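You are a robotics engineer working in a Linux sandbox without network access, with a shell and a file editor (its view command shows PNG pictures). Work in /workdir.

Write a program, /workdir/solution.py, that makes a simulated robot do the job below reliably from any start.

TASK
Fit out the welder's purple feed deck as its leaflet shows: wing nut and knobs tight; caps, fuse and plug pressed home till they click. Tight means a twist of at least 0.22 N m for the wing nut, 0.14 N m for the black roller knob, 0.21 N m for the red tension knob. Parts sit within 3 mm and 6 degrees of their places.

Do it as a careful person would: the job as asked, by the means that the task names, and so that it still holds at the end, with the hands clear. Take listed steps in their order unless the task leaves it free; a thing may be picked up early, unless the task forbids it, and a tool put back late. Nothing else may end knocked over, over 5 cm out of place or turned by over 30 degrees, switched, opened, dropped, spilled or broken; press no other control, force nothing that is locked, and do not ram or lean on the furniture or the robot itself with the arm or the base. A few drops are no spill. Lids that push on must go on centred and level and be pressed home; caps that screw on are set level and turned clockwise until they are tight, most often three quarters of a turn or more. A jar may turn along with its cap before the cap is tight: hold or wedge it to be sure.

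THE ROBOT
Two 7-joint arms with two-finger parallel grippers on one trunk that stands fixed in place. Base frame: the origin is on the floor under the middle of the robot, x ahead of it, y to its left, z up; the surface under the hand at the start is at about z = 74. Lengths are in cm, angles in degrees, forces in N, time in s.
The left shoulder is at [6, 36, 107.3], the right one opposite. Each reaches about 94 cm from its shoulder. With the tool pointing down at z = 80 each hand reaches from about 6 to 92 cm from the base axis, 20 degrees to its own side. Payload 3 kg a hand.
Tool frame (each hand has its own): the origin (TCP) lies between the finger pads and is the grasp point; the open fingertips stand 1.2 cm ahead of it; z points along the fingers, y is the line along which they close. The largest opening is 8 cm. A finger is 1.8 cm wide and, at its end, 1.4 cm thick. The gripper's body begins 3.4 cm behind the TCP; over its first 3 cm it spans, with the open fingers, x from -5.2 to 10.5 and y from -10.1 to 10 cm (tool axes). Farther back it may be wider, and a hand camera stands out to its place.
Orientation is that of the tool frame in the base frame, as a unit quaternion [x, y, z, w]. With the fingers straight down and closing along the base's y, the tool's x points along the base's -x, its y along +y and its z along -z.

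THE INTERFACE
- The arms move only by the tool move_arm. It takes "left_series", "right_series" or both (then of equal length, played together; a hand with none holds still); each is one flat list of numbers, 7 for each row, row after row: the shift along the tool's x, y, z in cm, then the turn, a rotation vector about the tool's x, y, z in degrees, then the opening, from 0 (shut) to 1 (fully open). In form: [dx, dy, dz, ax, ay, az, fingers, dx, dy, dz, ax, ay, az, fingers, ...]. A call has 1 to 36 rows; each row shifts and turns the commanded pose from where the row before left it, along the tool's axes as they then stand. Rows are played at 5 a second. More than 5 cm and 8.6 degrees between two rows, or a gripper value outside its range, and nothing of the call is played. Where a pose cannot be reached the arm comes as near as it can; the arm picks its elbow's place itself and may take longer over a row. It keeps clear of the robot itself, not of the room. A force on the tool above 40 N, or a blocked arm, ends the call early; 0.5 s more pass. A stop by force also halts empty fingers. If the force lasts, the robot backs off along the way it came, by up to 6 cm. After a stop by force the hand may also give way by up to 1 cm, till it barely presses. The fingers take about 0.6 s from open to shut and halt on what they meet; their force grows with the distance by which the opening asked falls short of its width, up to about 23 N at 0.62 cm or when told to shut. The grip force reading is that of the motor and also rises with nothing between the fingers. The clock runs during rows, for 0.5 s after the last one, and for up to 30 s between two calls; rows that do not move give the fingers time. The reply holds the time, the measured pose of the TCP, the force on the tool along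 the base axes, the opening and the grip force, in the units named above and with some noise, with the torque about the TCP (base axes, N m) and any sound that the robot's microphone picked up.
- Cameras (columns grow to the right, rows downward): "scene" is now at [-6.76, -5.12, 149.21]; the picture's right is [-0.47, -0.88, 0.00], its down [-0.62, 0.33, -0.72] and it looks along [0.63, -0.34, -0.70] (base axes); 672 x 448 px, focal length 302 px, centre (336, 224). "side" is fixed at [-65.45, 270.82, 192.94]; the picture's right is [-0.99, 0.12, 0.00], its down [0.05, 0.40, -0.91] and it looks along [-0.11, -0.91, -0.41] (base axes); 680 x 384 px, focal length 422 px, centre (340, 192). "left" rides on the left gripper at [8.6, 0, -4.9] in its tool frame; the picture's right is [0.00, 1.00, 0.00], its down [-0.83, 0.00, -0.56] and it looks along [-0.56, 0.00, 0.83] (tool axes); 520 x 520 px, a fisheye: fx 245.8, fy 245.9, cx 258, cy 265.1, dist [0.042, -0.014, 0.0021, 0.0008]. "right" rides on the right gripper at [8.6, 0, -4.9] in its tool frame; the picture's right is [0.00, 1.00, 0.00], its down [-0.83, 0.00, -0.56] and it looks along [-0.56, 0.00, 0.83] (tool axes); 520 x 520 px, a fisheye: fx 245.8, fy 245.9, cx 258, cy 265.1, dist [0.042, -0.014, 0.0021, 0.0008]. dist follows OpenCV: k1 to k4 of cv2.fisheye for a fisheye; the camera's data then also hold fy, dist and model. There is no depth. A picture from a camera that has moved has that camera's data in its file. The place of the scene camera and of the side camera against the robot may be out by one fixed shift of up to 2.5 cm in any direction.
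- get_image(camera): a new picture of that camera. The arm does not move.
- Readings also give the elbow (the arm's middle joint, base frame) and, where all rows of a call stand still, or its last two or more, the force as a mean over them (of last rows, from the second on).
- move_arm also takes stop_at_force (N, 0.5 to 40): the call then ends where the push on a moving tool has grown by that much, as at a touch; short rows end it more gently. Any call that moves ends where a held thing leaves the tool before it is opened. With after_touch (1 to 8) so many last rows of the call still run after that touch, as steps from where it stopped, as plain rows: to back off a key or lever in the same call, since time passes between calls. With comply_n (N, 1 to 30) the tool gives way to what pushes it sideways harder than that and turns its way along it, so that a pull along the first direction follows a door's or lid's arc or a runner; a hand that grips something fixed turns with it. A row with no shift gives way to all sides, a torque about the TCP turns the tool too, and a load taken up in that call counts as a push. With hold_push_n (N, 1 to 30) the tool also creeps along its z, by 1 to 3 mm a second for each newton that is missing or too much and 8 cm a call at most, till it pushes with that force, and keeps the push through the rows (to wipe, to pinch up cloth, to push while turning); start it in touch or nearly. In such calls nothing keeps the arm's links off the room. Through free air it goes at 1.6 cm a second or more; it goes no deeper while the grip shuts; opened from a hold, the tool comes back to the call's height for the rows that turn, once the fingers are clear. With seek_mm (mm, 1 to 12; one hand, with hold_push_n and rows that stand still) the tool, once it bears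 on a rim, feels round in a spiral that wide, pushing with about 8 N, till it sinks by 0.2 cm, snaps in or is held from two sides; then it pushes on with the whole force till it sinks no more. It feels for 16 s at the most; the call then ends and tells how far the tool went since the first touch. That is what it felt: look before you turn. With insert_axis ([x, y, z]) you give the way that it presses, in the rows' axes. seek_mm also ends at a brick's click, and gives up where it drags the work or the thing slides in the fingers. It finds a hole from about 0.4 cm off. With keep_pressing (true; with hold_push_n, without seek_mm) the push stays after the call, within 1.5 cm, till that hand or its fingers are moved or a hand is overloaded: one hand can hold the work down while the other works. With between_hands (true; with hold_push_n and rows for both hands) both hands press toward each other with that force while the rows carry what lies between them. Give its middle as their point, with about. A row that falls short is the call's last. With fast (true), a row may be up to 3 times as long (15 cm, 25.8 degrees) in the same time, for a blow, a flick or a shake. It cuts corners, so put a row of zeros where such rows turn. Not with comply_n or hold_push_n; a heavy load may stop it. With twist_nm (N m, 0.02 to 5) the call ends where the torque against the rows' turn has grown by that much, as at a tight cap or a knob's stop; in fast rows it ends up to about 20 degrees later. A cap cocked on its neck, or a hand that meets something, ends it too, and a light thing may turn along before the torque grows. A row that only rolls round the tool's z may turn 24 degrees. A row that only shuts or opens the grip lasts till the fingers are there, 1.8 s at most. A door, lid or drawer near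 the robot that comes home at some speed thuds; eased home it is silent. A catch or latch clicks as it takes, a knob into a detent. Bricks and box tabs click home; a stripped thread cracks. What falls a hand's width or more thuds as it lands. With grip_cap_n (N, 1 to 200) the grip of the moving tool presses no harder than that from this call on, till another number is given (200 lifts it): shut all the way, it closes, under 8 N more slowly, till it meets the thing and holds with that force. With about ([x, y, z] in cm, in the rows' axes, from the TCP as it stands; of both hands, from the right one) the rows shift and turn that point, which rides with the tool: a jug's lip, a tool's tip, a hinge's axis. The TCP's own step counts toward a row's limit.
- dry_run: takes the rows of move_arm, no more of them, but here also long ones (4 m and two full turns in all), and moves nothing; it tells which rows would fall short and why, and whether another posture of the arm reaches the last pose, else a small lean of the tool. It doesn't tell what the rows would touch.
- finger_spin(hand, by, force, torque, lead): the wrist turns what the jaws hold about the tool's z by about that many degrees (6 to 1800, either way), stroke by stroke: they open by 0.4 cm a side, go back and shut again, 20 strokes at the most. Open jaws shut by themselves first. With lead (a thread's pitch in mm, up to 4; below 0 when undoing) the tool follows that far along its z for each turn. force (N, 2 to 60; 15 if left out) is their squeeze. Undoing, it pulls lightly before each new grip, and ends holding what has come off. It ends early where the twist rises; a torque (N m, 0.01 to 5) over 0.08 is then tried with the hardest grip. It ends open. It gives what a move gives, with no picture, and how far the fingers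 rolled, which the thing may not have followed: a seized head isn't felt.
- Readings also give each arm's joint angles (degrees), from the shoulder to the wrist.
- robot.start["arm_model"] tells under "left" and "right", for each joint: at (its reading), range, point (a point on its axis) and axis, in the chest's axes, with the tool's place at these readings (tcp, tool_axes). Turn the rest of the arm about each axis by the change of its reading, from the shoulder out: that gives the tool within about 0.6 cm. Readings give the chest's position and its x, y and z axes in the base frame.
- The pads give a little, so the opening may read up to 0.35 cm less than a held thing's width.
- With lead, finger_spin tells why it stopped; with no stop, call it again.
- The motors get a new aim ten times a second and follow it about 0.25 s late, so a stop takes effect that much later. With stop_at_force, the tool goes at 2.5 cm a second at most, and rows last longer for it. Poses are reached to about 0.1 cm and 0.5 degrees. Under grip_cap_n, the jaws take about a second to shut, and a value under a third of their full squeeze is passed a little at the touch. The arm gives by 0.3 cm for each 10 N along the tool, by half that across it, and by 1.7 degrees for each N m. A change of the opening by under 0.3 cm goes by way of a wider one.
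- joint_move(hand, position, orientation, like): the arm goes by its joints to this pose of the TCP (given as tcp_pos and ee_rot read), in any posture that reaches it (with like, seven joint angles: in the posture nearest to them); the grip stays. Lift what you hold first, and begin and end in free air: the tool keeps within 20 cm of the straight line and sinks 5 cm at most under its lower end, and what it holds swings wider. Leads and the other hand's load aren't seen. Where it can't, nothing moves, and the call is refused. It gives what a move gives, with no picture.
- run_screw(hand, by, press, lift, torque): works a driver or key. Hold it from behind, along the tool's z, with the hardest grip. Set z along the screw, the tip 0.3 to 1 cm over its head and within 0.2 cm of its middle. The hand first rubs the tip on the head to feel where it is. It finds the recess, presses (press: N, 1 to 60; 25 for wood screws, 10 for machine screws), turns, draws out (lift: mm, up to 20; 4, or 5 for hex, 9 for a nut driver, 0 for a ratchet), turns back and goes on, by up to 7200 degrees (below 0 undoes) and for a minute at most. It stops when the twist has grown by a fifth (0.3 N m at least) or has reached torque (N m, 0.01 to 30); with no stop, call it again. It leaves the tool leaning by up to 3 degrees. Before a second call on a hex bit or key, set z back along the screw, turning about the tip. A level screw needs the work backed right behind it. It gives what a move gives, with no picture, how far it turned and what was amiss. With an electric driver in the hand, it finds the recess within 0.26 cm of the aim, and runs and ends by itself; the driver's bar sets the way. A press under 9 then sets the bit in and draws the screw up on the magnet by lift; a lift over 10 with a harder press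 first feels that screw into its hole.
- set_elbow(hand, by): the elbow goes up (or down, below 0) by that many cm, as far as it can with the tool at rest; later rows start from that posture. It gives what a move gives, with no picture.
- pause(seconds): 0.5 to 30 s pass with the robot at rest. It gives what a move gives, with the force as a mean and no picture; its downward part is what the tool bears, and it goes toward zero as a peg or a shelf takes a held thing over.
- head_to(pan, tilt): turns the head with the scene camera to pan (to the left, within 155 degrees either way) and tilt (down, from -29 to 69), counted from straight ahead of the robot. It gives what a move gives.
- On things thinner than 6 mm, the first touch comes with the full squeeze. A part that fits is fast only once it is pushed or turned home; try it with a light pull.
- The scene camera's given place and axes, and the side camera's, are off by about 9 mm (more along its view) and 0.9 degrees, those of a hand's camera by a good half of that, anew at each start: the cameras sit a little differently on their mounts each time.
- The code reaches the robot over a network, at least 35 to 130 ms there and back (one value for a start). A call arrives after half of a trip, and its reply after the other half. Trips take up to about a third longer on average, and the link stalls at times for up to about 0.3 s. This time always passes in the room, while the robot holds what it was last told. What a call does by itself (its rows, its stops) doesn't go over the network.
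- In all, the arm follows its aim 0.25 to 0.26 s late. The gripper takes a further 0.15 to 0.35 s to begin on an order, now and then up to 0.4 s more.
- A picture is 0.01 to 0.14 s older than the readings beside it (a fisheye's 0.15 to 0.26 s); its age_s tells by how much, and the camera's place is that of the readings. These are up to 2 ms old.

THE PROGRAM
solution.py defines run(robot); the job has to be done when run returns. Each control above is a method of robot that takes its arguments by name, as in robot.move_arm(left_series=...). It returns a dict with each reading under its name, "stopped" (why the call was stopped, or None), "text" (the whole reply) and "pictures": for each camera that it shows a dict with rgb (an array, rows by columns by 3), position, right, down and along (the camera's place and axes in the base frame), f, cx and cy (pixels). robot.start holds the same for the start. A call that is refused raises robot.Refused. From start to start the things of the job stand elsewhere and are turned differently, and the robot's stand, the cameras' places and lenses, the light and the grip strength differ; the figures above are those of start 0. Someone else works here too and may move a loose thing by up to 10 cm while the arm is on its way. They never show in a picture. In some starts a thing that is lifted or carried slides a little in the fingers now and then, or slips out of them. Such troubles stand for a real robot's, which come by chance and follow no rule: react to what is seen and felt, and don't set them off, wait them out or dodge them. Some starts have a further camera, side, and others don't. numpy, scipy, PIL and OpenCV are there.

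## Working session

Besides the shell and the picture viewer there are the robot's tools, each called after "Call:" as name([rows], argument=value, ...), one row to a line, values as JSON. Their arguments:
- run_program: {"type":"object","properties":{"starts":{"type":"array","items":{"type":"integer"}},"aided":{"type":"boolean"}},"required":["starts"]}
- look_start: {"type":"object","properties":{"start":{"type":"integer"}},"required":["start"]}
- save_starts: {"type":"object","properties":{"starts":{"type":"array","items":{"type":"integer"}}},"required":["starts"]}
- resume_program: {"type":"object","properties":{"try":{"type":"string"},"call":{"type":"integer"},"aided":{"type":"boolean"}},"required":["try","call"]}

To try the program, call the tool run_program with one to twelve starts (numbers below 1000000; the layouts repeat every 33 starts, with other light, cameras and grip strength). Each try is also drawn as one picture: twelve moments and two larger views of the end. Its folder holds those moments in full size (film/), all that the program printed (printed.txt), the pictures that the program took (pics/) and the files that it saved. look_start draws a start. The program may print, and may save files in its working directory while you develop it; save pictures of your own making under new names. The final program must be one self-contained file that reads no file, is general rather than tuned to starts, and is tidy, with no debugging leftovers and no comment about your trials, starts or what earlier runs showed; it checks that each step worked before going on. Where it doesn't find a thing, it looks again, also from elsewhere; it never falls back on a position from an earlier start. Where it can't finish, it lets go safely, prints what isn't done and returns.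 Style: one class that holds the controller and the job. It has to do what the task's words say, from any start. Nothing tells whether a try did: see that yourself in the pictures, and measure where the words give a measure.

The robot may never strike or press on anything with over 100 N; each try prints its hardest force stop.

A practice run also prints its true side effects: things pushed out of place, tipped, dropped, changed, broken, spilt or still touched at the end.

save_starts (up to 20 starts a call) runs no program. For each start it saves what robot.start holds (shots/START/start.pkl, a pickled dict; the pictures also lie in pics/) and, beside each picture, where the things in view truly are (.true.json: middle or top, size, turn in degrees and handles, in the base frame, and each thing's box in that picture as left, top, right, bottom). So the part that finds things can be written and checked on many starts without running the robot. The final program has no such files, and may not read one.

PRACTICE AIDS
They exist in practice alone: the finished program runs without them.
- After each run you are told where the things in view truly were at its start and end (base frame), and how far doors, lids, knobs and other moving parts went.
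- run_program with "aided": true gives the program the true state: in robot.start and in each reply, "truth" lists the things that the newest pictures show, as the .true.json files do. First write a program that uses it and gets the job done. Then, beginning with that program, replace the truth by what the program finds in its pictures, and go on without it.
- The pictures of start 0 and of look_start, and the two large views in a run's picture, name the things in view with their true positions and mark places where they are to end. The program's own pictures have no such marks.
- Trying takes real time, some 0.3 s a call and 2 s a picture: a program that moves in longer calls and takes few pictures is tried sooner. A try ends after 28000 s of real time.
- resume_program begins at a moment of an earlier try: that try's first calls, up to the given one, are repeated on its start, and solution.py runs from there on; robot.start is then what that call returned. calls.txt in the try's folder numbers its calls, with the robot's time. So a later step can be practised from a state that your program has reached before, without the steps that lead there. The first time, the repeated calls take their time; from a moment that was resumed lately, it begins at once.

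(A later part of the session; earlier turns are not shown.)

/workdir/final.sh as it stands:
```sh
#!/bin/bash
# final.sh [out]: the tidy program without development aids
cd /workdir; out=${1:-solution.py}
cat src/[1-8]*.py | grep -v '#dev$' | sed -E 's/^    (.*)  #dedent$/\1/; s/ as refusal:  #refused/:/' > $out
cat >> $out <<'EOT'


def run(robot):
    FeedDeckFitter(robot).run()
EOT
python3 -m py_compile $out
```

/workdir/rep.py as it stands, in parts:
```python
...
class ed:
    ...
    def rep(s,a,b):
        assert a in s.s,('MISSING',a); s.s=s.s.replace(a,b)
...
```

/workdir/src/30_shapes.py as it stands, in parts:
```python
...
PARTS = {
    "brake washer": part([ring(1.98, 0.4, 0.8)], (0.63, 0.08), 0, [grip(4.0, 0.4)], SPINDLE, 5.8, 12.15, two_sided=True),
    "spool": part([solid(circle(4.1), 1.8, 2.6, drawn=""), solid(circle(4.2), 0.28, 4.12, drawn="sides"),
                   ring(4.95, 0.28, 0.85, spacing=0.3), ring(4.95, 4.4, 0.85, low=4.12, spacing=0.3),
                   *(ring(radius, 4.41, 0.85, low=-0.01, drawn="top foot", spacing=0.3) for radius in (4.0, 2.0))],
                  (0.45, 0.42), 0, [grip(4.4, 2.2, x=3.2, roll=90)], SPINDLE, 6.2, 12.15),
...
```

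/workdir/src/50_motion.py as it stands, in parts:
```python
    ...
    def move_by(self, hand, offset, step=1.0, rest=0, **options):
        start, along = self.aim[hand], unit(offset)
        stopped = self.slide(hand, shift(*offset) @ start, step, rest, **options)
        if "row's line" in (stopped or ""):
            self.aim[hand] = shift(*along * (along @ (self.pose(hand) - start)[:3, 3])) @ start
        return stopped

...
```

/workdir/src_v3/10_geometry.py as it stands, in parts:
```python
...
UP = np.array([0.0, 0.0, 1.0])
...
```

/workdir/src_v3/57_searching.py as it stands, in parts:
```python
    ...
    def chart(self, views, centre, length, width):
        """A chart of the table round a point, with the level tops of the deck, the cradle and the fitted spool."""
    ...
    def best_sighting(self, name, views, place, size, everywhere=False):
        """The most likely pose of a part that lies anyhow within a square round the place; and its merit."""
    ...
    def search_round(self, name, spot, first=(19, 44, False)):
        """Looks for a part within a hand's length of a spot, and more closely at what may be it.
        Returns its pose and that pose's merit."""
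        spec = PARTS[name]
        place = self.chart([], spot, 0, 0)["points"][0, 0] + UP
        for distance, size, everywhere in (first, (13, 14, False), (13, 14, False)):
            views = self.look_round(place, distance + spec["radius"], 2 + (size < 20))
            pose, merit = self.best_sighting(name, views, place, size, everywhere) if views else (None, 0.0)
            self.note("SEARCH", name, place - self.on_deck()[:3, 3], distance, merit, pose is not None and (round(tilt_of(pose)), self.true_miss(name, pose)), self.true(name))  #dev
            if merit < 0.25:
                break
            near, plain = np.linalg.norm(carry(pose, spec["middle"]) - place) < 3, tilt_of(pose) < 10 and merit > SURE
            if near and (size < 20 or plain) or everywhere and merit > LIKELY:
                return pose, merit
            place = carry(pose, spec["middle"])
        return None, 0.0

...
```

```bash
cd /workdir; cat src/65_fitting.py
```

```text
    # ---- Taking and setting down ----

    def held_pose(self, hand):
        return self.pose(hand) @ self.held[hand]["seat"]

    def refit(self, name, views, spread=0.4):
        """Corrects the place of a resting part by pictures of it. Returns the share of its edges that match."""
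        spec, pose = PARTS[name], self.things[name]["pose"]
        middle = carry(pose, spec["middle"])
        turns = 8 * bool(spec["period"] or 10 < tilt_of(pose) < 170)
        pose, share = fit_edges(spec["solids"], pose, views, [spread, spread, 0, 0, 0, turns], (8, 5, 3, 2, 1.5),
                                self.covers(middle, but=(name,)), axes=shift(*middle))
        self.note("refit", name, (inverse(self.on_deck()) @ pose)[:3, 3], "moved", gap(pose, self.things[name]["pose"])[0], "yaw", yaw_of(pose), "share", share, "miss", self.true_miss(name, pose))  #dev
        self.add_thing(name, spec["solids"], pose)
        return share

    def close_in(self, hand, name, opening, away, path):
        """Takes the hand to a little away from the start of a path at a part, and has a close look at the part.
        Returns that start, corrected by what is seen."""
        expected = self.things[name]["pose"]
        self.set_fingers(hand, opening)
        if not self.go(hand, shift(*HOVER * away) @ path[0], path):
            self.spurned.append(path[0])
            raise Trouble(f"the {hand} hand finds no way to the {name}")
        if self.refit(name, [self.look(hand)]) < 0.45:
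            self.lose(name)
            raise Trouble(f"the {name} is not where it was")
        tool = self.things[name]["pose"] @ inverse(expected) @ path[0]
        if self.hand_slack(tool, opening) < -0.1:
            raise Trouble(f"the {name} has to be reached in another way")
        self.settle(hand, shift(*HOVER * away) @ tool, within=0.08)
        return tool

    def take(self, grasp):
        """Picks a part up."""
        hand, name, away = grasp["hand"], grasp["name"], grasp["away"]
        lift = LIFT + max(0.0, PARTS[name]["travel"] - self.above_seat(name))
        self.note("TAKE", name, hand, "lean", grasp["lean"], "yaw", split_turn(grasp["tool"])[1], "opening", grasp["opening"], "turns", grasp["turns"])  #dev
        tool = self.close_in(hand, name, grasp["opening"], away, [grasp["tool"]])
        touched = self.move_by(hand, -HOVER * away, step=0.25, stop_at_force=4)
        short = (self.pose(hand) - tool)[:3, 3] @ away
        if short > 0.35:
            self.tell(hand, "blocked")  #dev
            self.spurned.append(grasp["tool"])
            self.lose(name)
            raise Trouble(f"the fingers met something on their way round the {name}")
        self.settle(hand, shift(*(short + 0.05) * bool(touched) * away) @ tool, within=0.06)
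        missed = (inverse(self.pose(hand)) @ tool)[:3, 3] * [1, 0, 1]
        self.set_fingers(hand, 0.0)
        self.tell(hand, "shut", missed)  #dev
        rest = self.things[name]["pose"]
        self.lose(name)
        if self.width(hand) < 0.3 or abs(self.width(hand) + 0.1 - grasp["width"]) > (1.5 if grasp["turns"] else 0.3):
            self.set_fingers(hand, grasp["opening"])
            raise Trouble(f"the fingers did not close on the {name}")
        seat = shift(*missed) @ grasp["seat"]
        self.held[hand] = held = dict(grasp, seat=seat, seen=seat, rest=rest, width=self.width(hand) + 0.1)
        held["seen"] = self.seen_in_hand(hand, self.look(hand), [0.3 if grasp["turns"] else 0.05, 0.05, 0.05, 0, 0, 0])[0]
        if gap(held["seen"], seat)[0] > 0.12:
            held["seat"] = held["seen"]
        self.move_by(hand, lift * UP)
        if name == "spool" and off_upright(PARTS[name], rest) > 45:
            self.move_by(hand, 6 * UP)
            self.spy(hand, name)  #dev
            self.go(hand, self.aim[hand] @ turn(y=-90))
            self.spy(hand, name)  #dev

    def seen_in_hand(self, hand, view, spread, slid=0.0):
        """The held part's pose in the tool's frame that fits the picture, and the share of its edges that match.
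        The spread counts along level axes, y being the line of the fingers; for a hand on its side, along its own."""
        held, axes = self.held[hand], view["tool"]
        if abs(axes[2, 1]) < 0.7:
            axes = shift(*axes[:3, 3]) @ turn(z=np.degrees(np.arctan2(-axes[0, 1], axes[1, 1])))
        pose, share = fit_edges(PARTS[held["name"]]["solids"], view["tool"] @ shift(z=slid) @ held["seen"], [view], spread,
                                (10, 6, 4, 3, 2, 1.5), axes=axes)
        seen = inverse(view["tool"]) @ pose
        self.note("hold", held["name"], "moved", seen[:3, 3] - held["seen"][:3, 3], rotation_vector(seen @ inverse(held["seen"])), "share", share, "true-held", self.true_miss(held["name"], view["tool"] @ held["seat"]), level=spread[0] == 0.4)  #dev
        return seen if share > 0.35 else held["seen"], share

    def check_hold(self, hand, view):
        """Notes how the part has slid in the fingers since it was last seen there."""
        held = self.held[hand]
        name = held["name"]
        seen, share = self.seen_in_hand(hand, view, [0.3, 0.1, 0.3, 1, 0, 1] if name == "spool" else [0.01, 0.01, 0.4, 0.2, 0.7, 0])
        if share < 0.45:
            far, merit = max((self.seen_in_hand(hand, view, [0.4, 0.05, 0.4, 0.5, 2, 1], slid)
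                              for slid in np.arange(0, 0.7 + 0.4 * PARTS[name]["radius"], 0.6)), key=lambda fit: fit[1])
            if merit > share + 0.25 and gap(far, held["seen"])[0] > 0.75:
                self.note("FAR SLIDE", far[:3, 3] - held["seen"][:3, 3], merit, self.true_miss(name, view["tool"] @ far))  #dev
                seen = far
        slid, turned = gap(seen, held["seen"])
        if slid > 0.07 or turned > 2 or name in ("spool", "pressure arm"):
            held["seat"], held["seen"] = seen if name == "spool" else seen @ inverse(held["seen"]) @ held["seat"], seen

    def let_go(self, hand, pose):
        """Opens the fingers, notes the part as resting at the pose, and takes the hand away from it."""
        name, level = self.held[hand]["name"], abs(self.aim[hand][2, 2]) < 0.3
        self.held[hand] = None
        self.add_thing(name, PARTS[name]["solids"], pose)
        for _ in range(2):
            self.set_fingers(hand, FULL_OPENING if level else self.width(hand) + 0.6)
            if self.width(hand) < self.opening[hand] + 0.2:
                break
        if level:
            for pose in way_poses(self.aim[hand], self.aim[hand] @ shift(z=-WITHDRAWAL), step=0.3):
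                self.play(hand, [pose], rest=2)
        self.move_by(hand, (HOVER + 2 * level) * UP, step=0.7)

    def lose(self, name):
        self.last_seen[name] = carry(self.things.pop(name)["pose"], PARTS[name]["middle"])

    def openness(self, spot, but=None):
        """How far a spot on the table is from the nearest thing, or from the table's edge."""
        return min((inverse(self.on_deck()) @ [*spot, 1])[0] - TABLE_FRONT,
                   *(clearance(thing["solids"], thing["pose"], spot[None] + 0.4 * UP)[0]
                     for name, thing in self.things.items() if name not in ("table", but)))

    def set_down(self, hand):
        """Puts the held part on a roomy spot in front of the deck, as upright as it will go.
        A spool that stood goes back there, as does a part for which there is no spot."""
        held = self.held[hand]
        name, (tool, tilt) = held["name"], self.righting(held)
        self.note("SET DOWN", name, "tilt", tilt)  #dev
        spec, here = PARTS[name], self.pose(hand)[:3, 3]

        def cost(spot):
            reach = np.hypot(*(spot - self.chain["right"]["points"][0])[:2])
            return 0.05 * np.linalg.norm(spot - here) + 0.25 * abs(reach - 55) - min(self.openness(spot), 9.0 + spec["radius"])

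        spots = [self.on_deck(x, y)[:3, 3] for x in range(-28, -12, 3) for y in range(-18, 34, 3)]
        goals = [shift(*spot) @ turn(z=yaw) @ tool for spot in sorted(spots, key=cost)[:30]
                 for yaw in (0, 45, -45, 90, -90, 135, -135, 180) if name != "spool" or off_upright(spec, held["rest"]) > 45]
        roomy = (goal for goal in goals if self.hand_slack(goal, held["width"] + 1, ("table",), self.load(hand)) > 0.8)
        for goal in itertools.chain(roomy, [held["rest"] @ inverse(held["seat"])]):
            if self.go(hand, shift(z=HOVER) @ goal, [goal]):
                break
        else:
            raise Trouble(f"there is no spot to set the {name} down")
        floor = carry(goal @ held["seat"], spec["corners"])[:, 2].min()
        self.check_hold(hand, self.look(hand))
        self.move_by(hand, (floor + 0.6 - carry(self.held_pose(hand), spec["corners"])[:, 2].min()) * UP, step=0.5)
        self.feel(hand, -1.2 * UP, force=3)
        pose = self.held_pose(hand)
        self.let_go(hand, pose)
        self.lose(name)
        if abs(pose[2, 2]) < 0.5 and not spec["two_sided"]:
            self.laid[name] = pose[:3, 2]

    def sweep(self, name, along, length, behind):
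        """How the shut fingertips, or one open one, can take a part farthest along a way, from behind it or on its top; or None."""
        corners = carry(self.things[name]["pose"], PARTS[name]["corners"])
        middle = carry(self.things[name]["pose"], PARTS[name]["middle"])
        floor, top, best = corners[:, 2].min(), corners[:, 2].max(), None
        for sides, (lean, roll), yaw in itertools.product(((1, -1), (1,), (-1,)), SLANTS, range(0, 360, 90)):
            opening = FULL_OPENING * (len(sides) == 1)
            tool = turn(z=np.degrees(np.arctan2(along[1], along[0])) + yaw) @ turn(x=roll) @ tool_pose((0, 0, 0), 0, lean)
            tips = carry(tool, np.vstack([(FINGER[:, :3] + [0, opening / 2, 0]) * [1, side, 1] for side in sides]))
            tips = tips[tips[:, 2] < tips[:, 2].min() + (top - floor if behind else 0.05)]
            contact = np.r_[tips.mean(0)[:2], tips[:, 2].min()]
            back = ((tips - contact) @ along).max() + ((middle - corners) @ along).max() + 0.4 if behind else 0.3
            tool = shift(*np.r_[middle[:2], (floor if behind else top) + 0.15] - back * along - contact) @ tool
            hands = [hand for hand in HANDS if not too_far(self.chain[hand], tool)]
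            if not hands or self.has_failed(tool) \
                    or any(self.hand_slack(shift(z=height) @ tool, opening) < 0.09 for height in (0, 1, 2.5, HOVER, 10)):
                continue
            path = list(itertools.takewhile(
                lambda pose: all(self.hand_slack(shift(z=height) @ pose, opening, [name]) > 0.09 for height in (0, HOVER)),
                (shift(*step * along) @ tool for step in range(length + 1))))
            for hand in hands:
                for joints in itertools.islice(self.postures(hand, shift(z=HOVER) @ tool), 2):
                    steps = len(self.trace(hand, joints, path)) - 1
                    if steps > (len(best["path"]) if best else 2):
                        best = {"hand": hand, "opening": opening, "path": path[:steps], "behind": behind}
            if best and len(best["path"]) > length:
                break
        return best

    def is_handy(self, name, way):
        """Whether a hand would get round the part if that were shifted by way."""
        thing = self.things[name]
        self.add_thing(name, thing["solids"], shift(*way) @ thing["pose"])
        handy = any(self.can_take(hand, grasp) for grasp in self.grasp_options(name, GRASP_RANGES[0]) for hand in HANDS)
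        self.things[name] = thing
        return handy

    def best_sweep(self, name):
        """The sweep that is most likely to get a part out into the open and within reach; None if there is none."""
        corners = carry(self.things[name]["pose"], PARTS[name]["corners"])
        foot = np.r_[corners.mean(0)[:2], corners[:, 2].min()]
        body = np.c_[corners + 0.1 * UP, np.zeros(len(corners))]
        least = min(0.0, self.slack(body, [name])) - 0.1

        def cost(way):
            reach = min(np.hypot(*(foot + way - self.chain[hand]["points"][0])[:2]) for hand in HANDS)
            return 0.7 * max(0.0, reach - 72) - min(self.openness(foot + way, name), 8.0) + 0.1 * np.linalg.norm(way)

        ways, best = [], None
        for along in np.c_[circle(1.0), np.zeros(24)]:
            free = itertools.takewhile(lambda length: self.slack(placed(shift(*length * along), body), [name]) > least, range(1, 11))
            ways += sorted(((cost(length * along), length, along) for length in free if length > 2), key=lambda way: way[0])[:1]
        for behind, (_, length, along) in itertools.product((True, False), sorted(ways, key=lambda way: way[0])[:12]):
            sweep = self.sweep(name, along, length, behind)
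            if sweep and self.is_handy(name, (sweep["path"][-1] - sweep["path"][0])[:3, 3]):
                return sweep
            best = best or sweep
        return best

    def drag(self, name, hand, opening, path, behind):
        """Draws a part that no hand gets round to a better place."""
        way = (path[-1] - path[0])[:3, 3]
        self.note("DRAG", name, hand, opening, way, behind, *split_turn(path[0]))  #dev
        tool = self.close_in(hand, name, opening, UP, path)
        self.spurned.append(tool)
        self.lose(name)
        self.move_by(hand, (0.5 - HOVER) * UP, step=0.25, stop_at_force=4)
        if self.pose(hand)[2, 3] < tool[2, 3] + 0.7:
            self.settle(hand, shift(z=0.5) @ tool, within=0.08)
            self.feel(hand, -1.0 * UP, force=4)
            self.tell(hand, "touched", self.pose(hand)[2, 3] - tool[2, 3])  #dev
            if behind:
                self.move_by(hand, 0.3 * UP)
            self.move_by(hand, way, step=0.3, stop_at_force=12)
            self.last_seen[name] = self.last_seen[name] + (self.pose(hand) - tool)[:3, 3] * [1, 1, 0]
            self.tell(hand, "dragged", self.pose(hand)[2, 3] - tool[2, 3])  #dev
            self.move_by(hand, -0.3 * behind * unit(way))
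        self.move_by(hand, HOVER * UP, step=0.7)
```

```bash
cd /workdir; cat src/80_job.py
```

```text
    # ---- The job ----

    def in_the_way(self, name):
        """A grasp for one of the loose parts that keep the hands from this one; None if it is not they that do."""
        loose = {other: self.things.pop(other) for other in PARTS
                 if other in self.things and other not in (name, "spool", *self.mounted)}
        grasp = self.any_grasp(name)
        self.things.update(loose)
        if grasp is None:
            return None
        hand = placed(grasp["tool"], hand_points(grasp["opening"]))
        room = {other: (clearance(thing["solids"], thing["pose"], hand[:, :3]) - hand[:, 3]).min() for other, thing in loose.items()}
        return next(filter(None, (self.any_grasp(other) for other in sorted(room, key=room.get) if room[other] < 1)), None)

    def fetch(self, name):
        """Gets the part into a hand from which it can go onto the deck, if need be by first moving it,
        or what stands in its way, elsewhere. Returns that hand; None if the part is found on its seat."""
        for _ in range(8):
            if name not in self.things:
                self.search(name)
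            if self.above_seat(name) < 0.25 and PARTS[name]["fixing"] != "screw":
                return None
            grasp = self.direct_grasp(name)
            if grasp is not None:
                self.take(grasp)
                return grasp["hand"]
            grasp = self.any_grasp(name) or self.in_the_way(name)
            if grasp is not None:
                self.take(grasp)
                self.set_down(grasp["hand"])
                self.search(grasp["name"])
                continue
            sweep = self.best_sweep(name)
            if sweep is None:
                self.lose(name)
                self.spurned.clear()
                raise Trouble(f"no hand gets round the {name}")
            self.drag(name, **sweep)
        raise Trouble(f"the {name} cannot be brought upright")

    def fit(self, name):
        spec = PARTS[name]
        hand = self.fetch(name)
        self.heard.clear()
        if hand is None:
            hand = "right"
        elif spec["fixing"] == "screw":
            self.screw(hand, self.insert(hand))
        else:
            self.let_go(hand, self.insert(hand))
        if spec["fixing"] == "click":
            self.press(hand, name)
        self.inspect(hand, name)
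        self.mounted.append(name)

    def free_hands(self):
        """Takes the hands up and away from things, and empties them."""
        for hand in HANDS:
            for _ in range(3):
                if self.room(hand, self.aim[hand]) < 1.5:
                    self.move_by(hand, 2 * UP, stop_at_force=10)
            if self.held[hand] is not None:
                self.set_down(hand)

    def persist(self, step, *arguments, attempts=8):
        """Does a step, and after a trouble begins it anew."""
        self.bumps = 0
        for attempt in range(attempts):
            try:
                if attempt:
                    self.free_hands()
                return step(*arguments)
            except (Trouble, self.robot.Refused) as trouble:
                self.note("TROUBLE", trouble)  #dev
                print(f"Trying again: {trouble}.")
        raise Failure("the troubles do not end")

    def withdraw(self):
        self.free_hands()
        for hand in HANDS:
            self.park(hand)

    def run(self):
        try:
            if "deck" not in self.things:  #dev
                self.find_parts(self.persist(self.survey, attempts=3))  #dedent
                self.checkpoint("surveyed")  #dev
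            for name in PARTS:
                if name in self.mounted:  #dev
                    continue  #dev
                self.persist(self.fit, name)
                self.checkpoint(name)  #dev
        except Failure as failure:
            self.note("FAILURE", failure)  #dev
            print(f"Giving up: {failure}.")
        try:
            self.persist(self.withdraw, attempts=3)
        except Failure:
            print("The hands could not be taken to their rest.")
        left = [name for name in PARTS if name not in self.mounted]
        print("Not done: " + ", ".join(left) + "." if left else "All parts are fitted.")
```

```bash
cd /workdir; cat src/50_motion.py
```

```text
    # ---- Readings and calls ----

    def pose(self, hand):
        pose = shift(*self.state[hand + "_tcp_pos"] + self.offset[hand])
        pose[:3, :3] = Rotation.from_quat(self.state[hand + "_ee_rot"]).as_matrix()
        return pose

    def joints(self, hand):
        return np.array(self.state[hand + "_joint angles"], float)

    def width(self, hand):
        return self.state[hand + "_width"]

    def force(self, hand):
        return np.array(self.state.get(hand + "_mean force", self.state[hand + "_contact_force"]), float)

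    def call(self, hand, control, /, **arguments):
        """Uses a control that leaves the hand's aim where the hand ends. Returns why it stopped."""
        self.state = getattr(self.robot, control)(**arguments)
        self.aim[hand] = self.pose(hand)
        self.heard += re.findall("heard: .*(?:snap|click)", self.state["text"])
        held = self.held[hand]
        if held is not None and (self.width(hand) < 0.4 * held["width"] or "left the tool" in (self.state["stopped"] or "")):
            self.last_seen[held["name"]] = carry(self.held_pose(hand), PARTS[held["name"]]["middle"])
            self.held[hand] = None
            self.tell(hand, "DROP")  #dev
            self.set_fingers(hand, held["width"] + 0.6)
            raise Trouble(f"the {held['name']} slipped out of the fingers")
        return self.state["stopped"]

    def play(self, hand, poses, rest=0, **options):
        """Leads the hand's aim through the poses, a row for each. Returns why it stopped."""
        poses = list(poses)
        poses += [poses[-1] if poses else self.aim[hand]] * rest
        for first in range(0, len(poses), 36):
            aim, series = self.aim[hand], []
            for pose in poses[first:first + 36]:
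                row = inverse(aim) @ pose
                series += [*row[:3, 3], *rotation_vector(row), self.opening[hand] / FULL_OPENING]
                aim = pose
            stopped = self.call(hand, "move_arm", **{hand + "_series": [round(float(v), 5) for v in series]}, **options)
            if stopped:
                return stopped
            distance, angle = gap(aim, self.aim[hand])
            if distance > 1.5 or angle > 8:
                return ASTRAY
            if "hold_push_n" not in options:
                self.aim[hand] = aim
        return None

    def slide(self, hand, goal, step=2.0, rest=0, **options):
        return self.play(hand, way_poses(self.aim[hand], goal, step=step), rest, **options)

    def move_by(self, hand, offset, step=1.0, rest=0, **options):
        start, along = self.aim[hand], unit(offset)
        stopped = self.slide(hand, shift(*offset) @ start, step, rest, **options)
        if "row's line" in (stopped or ""):
            self.aim[hand] = shift(*along * (along @ (self.pose(hand) - start)[:3, 3])) @ start
        return stopped

    def feel(self, hand, way, force):
        """Moves slowly along the way till the hand meets something. Returns whether it did."""
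        return bool(self.move_by(hand, way, step=0.13, stop_at_force=force))

    def set_fingers(self, hand, opening, **options):
        self.opening[hand] = float(np.clip(opening, 0, FULL_OPENING))
        return self.play(hand, [], rest=3, **options)

    def settle(self, hand, goal, within=0.04):
        """Works off the play in the joints till the measured pose is the goal."""
        for _ in range(8):
            error = goal @ inverse(self.pose(hand))
            offset, twist = goal[:3, 3] - self.pose(hand)[:3, 3], rotation_vector(error)
            if np.linalg.norm(offset * [1, 1, 0.4]) < within and np.linalg.norm(twist) < 0.6:
                break
            aim = shift(*(self.aim[hand][:3, 3] + 0.7 * offset)) @ turn(*0.6 * twist) \
                @ shift(*-self.aim[hand][:3, 3]) @ self.aim[hand]
            if self.slide(hand, aim, stop_at_force=10):
                break

    # ---- Keeping clear of things ----

    def add_thing(self, name, solids, pose):
        corners = carry(pose, np.vstack([piece["corners"] for piece in solids]))
        self.things[name] = {"solids": solids, "pose": pose, "low": corners.min(0), "high": corners.max(0)}

    def slack(self, points, ignore=()):
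        """Least room that the points (x, y, z, radius) have, up to 3 cm."""
        least = 3.0
        centres, radii = points[:, :3], points[:, 3]
        low, high = centres - radii[:, None] - least, centres + radii[:, None] + least
        lowest, highest = low.min(0), high.max(0)
        for name, thing in self.things.items():
            if name in ignore or (thing["low"] > highest).any() or (thing["high"] < lowest).any():
                continue
            near = ((low < thing["high"]) & (high > thing["low"])).all(1)
            if near.any():
                least = min(least, (clearance(thing["solids"], thing["pose"], centres[near]) - radii[near]).min())
        return least

    def hand_slack(self, pose, opening, ignore=(), load=None):
        points = hand_points(opening)
        if load is not None:
            points = np.vstack([points, load])
        return self.slack(placed(pose, points), ignore)

    def arm_slack(self, hand, joints, pose):
        """Room between this arm and the things, and between it and the other arm at its rest."""
        arm = arm_points(self.chain[hand], joints)
        mine, theirs = np.vstack([arm, placed(pose, HAND_BALLS)]), self.resting[OTHER[hand]]
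        apart = np.linalg.norm(mine[:, None, :3] - theirs[:, :3], axis=2) - mine[:, 3:] - theirs[:, 3]
        return min(self.slack(arm), apart.min() - 2.0)

    def note_rest(self, hand):
        self.resting[hand] = np.vstack([arm_points(self.chain[hand], self.joints(hand)), placed(self.pose(hand), HAND_BALLS)])

    def trace(self, hand, joints, poses, margin=0.0):
        """The postures of an arm that is led through the poses, up to where it would fail, be strained more or lose its margin."""
        postures = [joints]
        for pose in poses:
            joints = solve_joints(self.chain[hand], joints, pose)
            if joints is None or np.abs(joints - postures[-1]).max() > 25 or strain(joints) > strain(postures[0]) + 4:
                break
            slack = self.arm_slack(hand, joints, pose)
            if slack < margin:
                break
            postures.append(joints)
            margin = max(margin, min(slack - 0.3, 0.0))
        return postures

    def can_follow(self, hand, joints, poses):
        return len(self.trace(hand, joints, poses)) > len(poses)

    def postures(self, hand, pose):
        """Yields postures that reach the pose and keep clear, the plainest first."""
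        chain, side = self.chain[hand], SIDE[hand]
        if too_far(chain, pose):
            return
        bearing = bearing_of(chain, pose)
        roll = wrap(side * (split_turn(pose)[1] - bearing) + 45) - 45
        far = np.hypot(*wrist_reach(chain, pose)[:2])
        joints = np.array([-side * bearing, far - 40, 0, 215 - 1.7 * far, 0, 55, roll])
        cramped = []
        for swivel in (0, 20, 40, 60, -20, -40):
            found = solve_joints(chain, joints, pose, -side * swivel, rounds=30)
            slack = -1 if found is None or strain(found) else self.arm_slack(hand, found, pose)
            if slack >= ARM_MARGIN:
                yield found
            elif slack >= 0:
                cramped.append(found)
        yield from cramped

    def can_repose(self, hand, start, end):
        """Whether the arm can go from one posture to another by its joints, with the tool staying near the straight way."""
        first, last = (forward(self.chain[hand], joints)[3] for joints in (start, end))
        a, b, least = first[:3, 3], last[:3, 3], min(-0.5, self.arm_slack(hand, start, first))
        for share in np.linspace(0.07, 0.93, 5 + int(np.abs(end - start).max() / 15 + np.linalg.norm(b - a) / 3)):
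            between = start + share * (end - start)
            tool = forward(self.chain[hand], between)[3]
            if tool[2, 3] < min(a[2], b[2]) - 4 or np.linalg.norm(tool[:3, 3] - a - share * (b - a)) > 17 \
                    or self.arm_slack(hand, between, tool) < least or self.room(hand, tool) < 1.2:
                return False
        return True

    def reposing(self, hand, start, end, splits=2):
        """The postures through which such a move leads, split up if need be; empty if there is no way."""
        if self.can_repose(hand, start, end):
            return [end]
        chain = self.chain[hand]
        halfway = blend(forward(chain, start)[3], forward(chain, end)[3], 0.5)
        between = solve_joints(chain, (start + end) / 2, halfway, rounds=20) if splits else None
        if between is None or strain(between) > max(strain(start), 10) or self.arm_slack(hand, between, halfway) < 0:
            return []
        first = self.reposing(hand, start, between, splits - 1)
        second = first and self.reposing(hand, between, end, splits - 1)
        return second and first + second

    def room(self, hand, pose):
        """Room of the hand as it is now, with what it holds, at this pose."""
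        return self.hand_slack(pose, self.width(hand), load=self.load(hand))

    def ways(self, hand, start, goal):
        """Yields the corners before and after the leg on which the hand turns, the shortest way first.
        With each bump into something the low ways are given up."""
        def raised(pose, height):
            return shift(z=max(0.0, TABLE + height - pose[2, 3])) @ pose

        def at_ease(pose):
            chain, bearing = self.chain[hand], bearing_of(self.chain[hand], pose)
            inward = np.clip(bearing, *sorted((-8 * SIDE[hand], -50 * SIDE[hand])))
            place = carry(shift(*chain["points"][0][:2], TABLE) @ turn(z=inward), [48, 0, 25])
            return tool_pose(place, split_turn(pose)[1] + inward - bearing)

        if not self.bumps:
            yield [start], [goal]
        for height in (9, 13, 18, 24)[self.bumps:]:
            if self.bumps or TABLE + height > min(start[2, 3], goal[2, 3]):
                yield [start, raised(start, height)], [raised(goal, height), goal]
        for height in (0, 13, 20):
            yield [start, raised(start, height), at_ease(start)], [at_ease(goal), raised(goal, height), goal]

    def plans(self, hand, goal, then):
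        """Yields plans that lead to the goal in a posture from which the arm can go on through the poses of then:
        the rows before the moves by the joints, the postures to which those lead, and the poses from there on."""
        def rows(corners, laps=0):
            legs = [way_poses(a, b, laps) for a, b in zip(corners, corners[1:]) if laps or max(gap(a, b)) > 0.01]
            return [pose for leg in legs for pose in leg + leg[-1:]]

        def free(poses):
            for a, b in zip(poses, poses[1:]):
                for pose in way_poses(a, b, step=1.5):
                    need = min(1.2, *(room + 0.15 * np.hypot(*(pose - end)[:2, 3]) - 0.1 for end, room in ends))
                    if self.room(hand, pose) < need:
                        return False
            return True

        chain, start, now = self.chain[hand], self.aim[hand], self.joints(hand)
        ends = [(pose, self.room(hand, pose)) for pose in (start, goal)]
        finals = [joints for joints in self.postures(hand, goal) if self.can_follow(hand, joints, then)]
        if not finals or ends[1][1] < 0:
            return
        margin = min(self.arm_slack(hand, now, start), max(0.3, self.arm_slack(hand, finals[0], goal))) - 0.3
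        leaps = []
        for margin in (min(margin, ARM_MARGIN), min(margin, 0.0)):
            drifting = []
            for before, after in self.ways(hand, start, goal):
                swing = SIDE[hand] * (finals[0][6] - now[6]) + bearing_of(chain, after[0]) - bearing_of(chain, before[-1])
                laps = round((swing - wrap(split_turn(after[0])[1] - split_turn(before[-1])[1])) / 360)
                poses = [start, *rows(before), *rows([before[-1], after[0]], laps), *rows(after)]
                if not free(poses):
                    continue
                corner, landing = len(rows(before)), len(poses) - 1 - len(rows(after))
                onward = self.trace(hand, now, poses[1:], margin)
                direct = len(onward) == len(poses) and self.can_follow(hand, onward[-1], then)
                for final in finals[:3]:
                    drift = np.linalg.norm(forward(chain, final)[1][3] - forward(chain, onward[-1])[1][3])
                    if direct and drift < 9:
                        yield poses[1:], [], [goal]
                    elif direct and drift < 18:
                        drifting.append((poses[1:], [], [goal]))
                    wanted = dict(zip(range(len(poses))[::-1], self.trace(hand, final, poses[-2::-1], margin)))
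                    shared = sorted((index for index in wanted if index < len(onward) and abs(wanted[index][1]) > 3),
                                    key=lambda index: abs(index - corner))
                    index = next((index for index in shared[::4] if self.can_repose(hand, onward[index], wanted[index])), None)
                    if index is not None:
                        yield poses[1:index + 1], [wanted[index]], poses[index:]
                        break
                    first, last = min(corner, len(onward) - 1), max(landing, min(wanted))
                    leaps.append((poses[1:first + 1], onward[first], wanted[last], poses[last:]))
                    leaps += [(poses[1:index + 1], onward[index], wanted[index], poses[index:]) for index in shared[:1]]
            yield from drifting
        for first, joints, posture, second in leaps[::-1]:
            postures = self.reposing(hand, joints, posture)
            if postures:
                yield first, postures, second

    def has_failed(self, tool):
        """Whether the hand has met with trouble at about this pose."""
        return any(gap(tool, other)[0] < 0.6 and gap(tool, other)[1] < 14 for other in self.spurned)

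    def go(self, hand, goal, then=()):
        """Takes the hand through free air to the goal. Returns False if there is no way."""
        self.park(OTHER[hand])
        return self.travel(hand, goal, then)

    def park(self, hand):
        """Takes the hand out of the other one's way."""
        if hand not in self.parked:
            if not any(self.travel(hand, tool_pose(place, yaw)) for place in PARKING[hand] for yaw in (0, -60 * SIDE[hand])):
                raise Trouble(f"the {hand} arm finds no way to its rest")
            self.parked.add(hand)
            self.note_rest(hand)

    def repose(self, hand, postures, landing):
        """Goes by the joints through the postures, the last of which has the tool at landing. Returns why it stopped."""
        for posture in postures:
            pose = shift(*-self.offset[hand]) @ (landing if posture is postures[-1] else forward(self.chain[hand], posture)[3])
            try:
                stopped = self.call(hand, "joint_move", hand=hand, position=pose[:3, 3].tolist(), like=posture.tolist(),
                                    orientation=Rotation.from_matrix(pose[:3, :3]).as_quat().tolist())
            except self.robot.Refused as refusal:  #refused
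                self.note("REFUSED", self.joints(hand), postures, refusal)  #dev
                stopped = ASTRAY
            if stopped:
                return stopped
        return None

    def follow(self, hand, poses):
        """Plays a long way piece by piece, each only if it is safe from the posture that the arm has come to.
        Returns why it stopped."""
        for first in range(0, len(poses), 18):
            piece = poses[first:first + 18]
            if len(self.trace(hand, self.joints(hand), piece, margin=-9.0)) <= len(piece):
                return ASTRAY
            foreseen = self.trace(hand, self.joints(hand), piece, margin=-9.0)[-1]  #dev
            stopped = self.play(hand, piece)
            if np.abs(self.joints(hand) - foreseen).max() > 8:  #dev
                self.note("DRIFT", len(piece), len(poses) - first, self.joints(hand), foreseen)  #dev
            if stopped:
                return stopped
        return None

    def travel(self, hand, goal, then=()):
        unsound = []
        for _ in range(6):
            plans = (plan for plan in self.plans(hand, goal, then)
                     if not any(np.abs(posture - other).max() < 10 for posture in plan[1][-1:] for other in unsound))
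            first, postures, (landing, *second) = next(plans, (None, [], [None]))
            if first is None:
                break
            self.parked.discard(hand)
            if len(postures) > 1 or postures and gap(landing, ([self.aim[hand]] + first)[-1])[0] > 2:  #dev
                self.note("LEAP", self.joints(hand), postures, landing[:3, 3])  #dev
            stopped = self.follow(hand, first)
            if not stopped:
                unsound += postures[-1:]
                stopped = self.repose(hand, postures, landing) or self.follow(hand, second)
            if not stopped:
                return True
            if stopped != ASTRAY:
                self.bumps += 1
                self.spurned.append(goal)
                raise Trouble(f"the {hand} arm was stopped on its way ({stopped})")
            self.note("ASTRAY", hand, self.joints(hand))  #dev
        return False
```

```bash
cd /workdir; cat src/55_looking.py; cat src/49_class.py; cat exp/r9.py exp/r6.py exp/quiet.py; cat resume.txt
```

```text
    # ---- Looking ----

    def look(self, hand):
        self.play(hand, [], rest=1)
        picture = self.robot.get_image(camera=hand)["pictures"][hand]
        view = make_view(picture, self.pose(hand), self.width(hand), self.mount[hand], self.offset[hand])
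        view["balance"] = self.balance[hand]
        self.note(view=view, hand=hand)  #dev
        return view

    def vague(self):
        """The things whose true shapes are not known."""
        return [name for name in self.things if name.startswith(("unseen", "clutter"))]

    def covers(self, point, but=(), reach=25.0):
        """The things near a point, which may hide it."""
        but = (*but, "table", "side wall", "back wall", *self.vague())
        return [(thing["solids"], thing["pose"]) for name, thing in self.things.items()
                if name not in but and np.linalg.norm(np.clip(point, thing["low"], thing["high"]) - point) < reach]

    def look_at(self, hand, point, distance, steep=90.0, unlike=()):
        """A picture of a point, as nearly as may be that steep; None if the hand finds no place for one.
        It keeps away from the places of the pictures in unlike."""
        seen_at = CAMERA + distance * unit([-0.2, 0, 1])
        covers = [([piece for piece in solids if clearance([piece], pose, point[None])[0] > 0.3], pose)
                  for solids, pose in self.covers(point)]
        options = []
        for turned, lean in itertools.product(range(0, 360, 30), range(-48, 49, 12)):
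            tool = facing(point, seen_at, turned, lean)
            eye = carry(tool, CAMERA)
            toward = unit(eye - point)
            cost = abs(np.degrees(np.arcsin(toward[2])) - steep) + abs(wrap(turned)) / 6 + sum(
                100 * max(0.0, 0.6 - np.linalg.norm(toward - unit(view["camera"][:3, 3] - point))) for view in unlike)
            reach = np.linalg.norm(wrist_reach(self.chain[hand], tool))
            if 30 < reach < REACH:
                options.append((cost + 2 * max(0.0, abs(reach - 56) - 16), tool, eye))
        for _, tool, eye in sorted(options, key=lambda option: option[0])[:70]:
            if self.room(hand, tool) > 1.5 and not any(hidden(*cover, eye, point[None])[0] for cover in covers) \
                    and not self.has_failed(tool) and self.go(hand, tool):
                return self.look(hand)
        return None

    # ---- Getting to know the table ----

    def find_deck(self):
        """Places the deck roughly. Returns a first picture from each hand."""
        views = {hand: self.look(hand) for hand in HANDS}
        self.things.clear()
        self.add_thing("table", [solid(rectangle(110, 300), -5, 0, drawn="")], shift(75, 0, TABLE))
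        self.add_thing("unseen", [solid(rectangle(110, 300), 0, 17, drawn="")], shift(75, 0, TABLE))
        for position in (None, (45, 15, 112), (55, 25, 108), (38, 30, 112)):
            if position is not None:
                for hand in HANDS:
                    if self.go(hand, tool_pose(np.multiply(position, [1, SIDE[hand], 1]))):
                        views[hand] = self.look(hand)
            for view in views.values():
                deck = spot_deck(view)
                if deck is not None:
                    self.add_thing("deck", DECK, deck)
                    return views
        raise Trouble("the feed deck is not to be seen")

    def on_deck(self, *position):
        return self.things["deck"]["pose"] @ shift(*position)

    def map_room(self, views, margin):
        """Notes the leaflets behind the deck and the walls at the table's edges; with a margin, only roughly."""
        deck, leaflets = self.on_deck(), []
        for index, (pose, score) in enumerate(spot_leaflets(views, deck)):
            self.things.pop(f"leaflet {index}", None)
            if score > 0.45:
                if not margin:
                    pose = fit_edges(LEAFLET, pose, views, [1, 1, 0, 0, 0, 2], (6, 4, 3, 2), [(DECK, deck)])[0]
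                self.add_thing(f"leaflet {index}", LEAFLET, pose @ shift(-margin))
                leaflets.append((LEAFLET, pose))
            self.note("leaflet", pose[:2, 3] - deck[:2, 3], yaw_of(pose), score)  #dev
        walls = [("side wall", deck @ turn(z=-90) @ shift(20, -5), 50), ("back wall", deck @ shift(25, -30), 14)]
        for name, start, breadth in walls[:1 if margin else 2]:
            edge = table_edge(views, start, breadth, leaflets)
            self.note(name, edge)  #dev
            if edge is not None:
                self.add_thing(name, WALL, start @ shift(edge + 0.5 - margin))

    def calibrate(self, hand, views, shots):
        """Fits the camera's seat on the hand to pictures of the deck from all sides. The right hand's pictures
        place the deck; the left arm's readings are then shifted to agree with them."""
        deck, share = self.on_deck(), 0.0
        for shot in (None, *shots):
            if shot is not None:
                place, yaw, lean = shot
                tool = self.on_deck() @ tool_pose(place, yaw, lean)
                inward = unit((self.chain[hand]["points"][0] - tool[:3, 3]) * [1, 1, 0])
                if not any(self.go(hand, shift(*(back * inward + 0.4 * back * UP)) @ tool) for back in range(0, 21, 4)):
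                    continue
                views.append(self.look(hand))
            reaches = (14, 10, 6, 4, 3, 2) if len(views) < 4 else (6, 4, 3, 2, 1.5)
            start, spread = (deck, [1.5, 1.5, 0.02, 0, 0, 2]) if hand == "right" else (self.on_deck(), [0.1, 0.1, 0.02, 0, 0, 0])
            deck, share = fit_edges(DECK, shift(*start[:2, 3], TABLE) @ turn(z=yaw_of(start)), views, spread, reaches,
                                    mount=self.mount[hand])
            if hand == "right":
                self.add_thing("deck", DECK, deck)
            self.note("mount", hand, self.mount[hand], deck[:3, 3], yaw_of(deck), share)  #dev
        if share < 0.55 or len(views) < 4:
            raise Trouble(f"the {hand} camera's pictures do not fit the deck")
        correction = (self.on_deck() - deck)[:3, 3]
        self.offset[hand] = self.offset[hand] + correction
        self.aim[hand] = shift(*correction) @ self.aim[hand]
        for view in views:
            view["camera"] = shift(*correction) @ view["camera"]
        self.balance[hand] = balance(views, self.on_deck())
        for view in views:
            view["balance"] = self.balance[hand]

    def survey(self):
        """Calibrates both cameras and takes pictures of the whole work place."""
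        first = self.find_deck()
        for view in first.values():
            view["balance"] = balance([view], self.on_deck())
        self.map_room(list(first.values()), margin=2.0)
        self.add_thing("unseen", [solid(rectangle(110, 300), 0, 10.6, drawn="")], shift(75, 0, TABLE))
        views = []
        for hand, shots, spots in (
                ("right", [((0, 0, 19), 0, 20), *(((-1, -6, 14), yaw, 0) for yaw in (-90, 0, 90, 180))],
                 [(-21, 0), (-20, -25), (2, -27), (23, -27), (15, -9), (15, 7)]),
                ("left", [((0, 6, 19), yaw, 0) for yaw in (40, -45, -135, 140)] + [((0, 5, 18), -20, 30)],
                 [(-20, 24), (-4, 27), (15, 26)])):
            taken = [first[hand]]
            self.calibrate(hand, taken, shots)
            for spot in spots:
                taken.append(self.look_at(hand, self.on_deck(*spot, 0.5)[:3, 3], 23))
            views += [view for view in taken if view is not None]
        self.map_room(views, margin=0.0)
        return views


class Trouble(Exception):
    """A step did not work as planned."""


class Failure(Exception):
    """The job cannot go on."""


class FeedDeckFitter:
    """Controls the two arms and fits out the feed deck."""

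    def __init__(self, robot):
        self.robot = robot
        self.state = robot.start
        chest = shift(*self.state["chest position"])
        chest[:3, :3] = Rotation.from_matrix(np.transpose(self.state["chest axes"])).as_matrix()
        self.chain = {hand: read_chain(self.state["arm_model"][hand], chest, SIDE[hand]) for hand in HANDS}
        self.offset = {hand: np.zeros(3) for hand in HANDS}
        self.aim = {hand: self.pose(hand) for hand in HANDS}
        self.opening = dict.fromkeys(HANDS, FULL_OPENING)
        self.mount = {hand: np.zeros(6) for hand in HANDS}
        self.held = dict.fromkeys(HANDS)
        self.things = {}
        self.last_seen = {}
        self.laid = {}
        self.mounted = []
        self.spurned = []
        self.heard = []
        self.bumps = 0
        self.balance = dict.fromkeys(HANDS)
        self.parked = set()
        self.resting = {}
        for hand in HANDS:
            self.note_rest(hand)


def run(robot):
    import glob, pickle
    def near(p):
        s = pickle.load(open(p, "rb"))[2]
        return abs(s["time"] - robot.start["time"]) / 100 + sum(np.abs(s[h + "_tcp_pos"] - np.array(robot.start[h + "_tcp_pos"])).sum() for h in HANDS)
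    p = min([p for line in open("/workdir/resume.txt") for p in glob.glob("/workdir/runs/" + line.split()[0])], key=near); print(p, near(p))
    j = FeedDeckFitter.resumed(robot, p); j.state = robot.start
    if "wall" in j.things: j.things["side wall"] = j.things.pop("wall"); j.add_thing("back wall", WALL, j.on_deck(45.4))
    todo = [n for n in PARTS if n not in j.mounted]; j.mounted += todo[COUNT:] * 0
    try:
        for name in todo[:COUNT]: j.persist(j.fit, name, attempts=5)
    except Failure as e: print("FAILED", e)


COUNT = 1


def run(robot):
    FeedDeckFitter(Spy(robot)).run()

    def spy(self, hand, name):
        pass
034_start26/ck_green_cap.pkl
034_start29/ck_pressure_arm.pkl
034_start31/ck_pressure_arm.pkl
```

```bash
cd /workdir; cat > e.py <<'EOF'
from rep import *
with ed('src/57_searching.py') as f:
    f.rep('''        spec = PARTS[name]
        place = self.chart([], spot, 0, 0)["points"][0, 0] + UP
''','''        spec, pose, merit = PARTS[name], None, 0.0
        place = self.chart([], spot, 0, 0)["points"][0, 0] + UP
''')
    f.rep('''            pose, merit = self.best_sighting(name, views, place, size, everywhere) if views else (None, 0.0)
''','''            if not views:
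                return pose, merit
            pose, merit = self.best_sighting(name, views, place, size, everywhere)
''')
with ed('src/65_fitting.py') as f:
    f.rep('''            if behind:
                self.move_by(hand, 0.3 * UP)
''','''            self.move_by(hand, (0.3 if behind else -0.15) * UP)
''')
EOF
python3 e.py && ./final.sh v/final.py && wc v/final.py && grep -n "dev\|self.note(\|self.tell\|self.spy\|checkpoint\|self.true" v/final.py | head; python3 -m pyflakes v/final.py 2>&1 | head; ./build.sh exp/quiet.py exp/dev.py exp/r9.py
```

```text
  2233  14258 120290 v/final.py
python3.13: No module named pyflakes
```

Call:
resume_program(try="034_start26", call=674, aided=true)

```text
start 26: the program ran to its end; ended at 1241 s after 84 calls; force stops 0; side effects: none; picture: runs/038_start26/film.png
truly, at the start (base frame, cm): brake washer middle [52.8, 8.2, 75.5], turned -87.0 degrees; blue wire spool middle [59.3, 4.5, 79.5], turned -90.0 degrees; spool washer middle [53.2, 1.0, 75.5], turned -90.0 degrees; spool collar middle [75.0, 2.2, 74.7], turned -65.0 degrees; drive roller middle [38.5, -20.2, 74.6], turned -9.0 degrees; inlet guide middle [61.2, -55.0, 75.6], turned 65.0 degrees; outlet guide middle [72.1, -38.0, 75.6], turned -6.0 degrees; pressure arm middle [56.6, -43.3, 75.3], turned -51.0 degrees; idler bearing middle [46.7, -22.8, 74.4], turned -137.0 degrees; wing nut middle [74.5, -16.9, 75.2], turned -175.0 degrees; black roller knob middle [88.7, -45.9, 74.9], turned -170.0 degrees; yellow bearing cap middle [93.7, -44.1, 74.6], turned 163.0 degrees; green pivot cap middle [77.1, -45.8, 74.6], turned -85.0 degrees; red tension knob middle [36.2, -32.3, 75.3], turned -69.0 degrees; orange fuse middle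 [68.5, -51.1, 75.3], turned 49.0 degrees; polarity plug middle [45.3, -35.1, 75.8], turned -88.0 degrees
truly, at the end (base frame, cm): blue wire spool middle [60.2, -12.7, 82.4], turned 2.0 degrees; spool washer middle [60.2, -12.8, 84.8], turned -135.0 degrees; spool collar middle [60.2, -12.8, 85.7], turned -50.0 degrees; drive roller middle [58.5, -28.5, 80.6], turned 1.0 degrees; inlet guide middle [60.0, -24.6, 79.6], turned -90.0 degrees; outlet guide middle [60.0, -32.4, 79.6], turned 90.0 degrees; pressure arm middle [62.0, -28.5, 80.5], turned -90.0 degrees; idler bearing middle [61.4, -28.5, 80.6], turned -137.0 degrees; wing nut middle [60.2, -12.8, 87.6], turned -18.0 degrees; black roller knob middle [58.5, -28.5, 82.1], turned -122.0 degrees; yellow bearing cap middle [61.3, -28.5, 81.7], turned 99.0 degrees; green pivot cap middle [62.5, -23.5, 81.0], turned -99.0 degrees; red tension knob middle [36.2, -32.3, 75.3], turned -69.0 degrees; orange fuse middle [68.5, -51.1, 75.3], turned 49.0 degrees; polarity plug middle [45.3, -35.1, 75.8], turned -88.0 degrees; feed deck middle [59.7, -21.0, 80.6], turned -90.0 degrees
/workdir/runs/034_start26/ck_green_cap.pkl 0.060999999999987155
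```

```bash
cd /workdir; rm -rf src_v4; cp -r src src_v4; ./final.sh && cp solution.py v/final_a.py && tail -45 solution.py
```

```text
        self.mounted.append(name)

    def free_hands(self):
        """Takes the hands up and away from things, and empties them."""
        for hand in HANDS:
            for _ in range(3):
                if self.room(hand, self.aim[hand]) < 1.5:
                    self.move_by(hand, 2 * UP, stop_at_force=10)
            if self.held[hand] is not None:
                self.set_down(hand)

    def persist(self, step, *arguments, attempts=8):
        """Does a step, and after a trouble begins it anew."""
        self.bumps = 0
        for attempt in range(attempts):
            try:
                if attempt:
                    self.free_hands()
                return step(*arguments)
            except (Trouble, self.robot.Refused) as trouble:
                print(f"Trying again: {trouble}.")
        raise Failure("the troubles do not end")

    def withdraw(self):
        self.free_hands()
        for hand in HANDS:
            self.park(hand)

    def run(self):
        try:
            self.find_parts(self.persist(self.survey, attempts=3))
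            for name in PARTS:
                self.persist(self.fit, name)
        except Failure as failure:
            print(f"Giving up: {failure}.")
        try:
            self.persist(self.withdraw, attempts=3)
        except Failure:
            print("The hands could not be taken to their rest.")
        left = [name for name in PARTS if name not in self.mounted]
        print("Not done: " + ", ".join(left) + "." if left else "All parts are fitted.")


def run(robot):
    FeedDeckFitter(robot).run()
```

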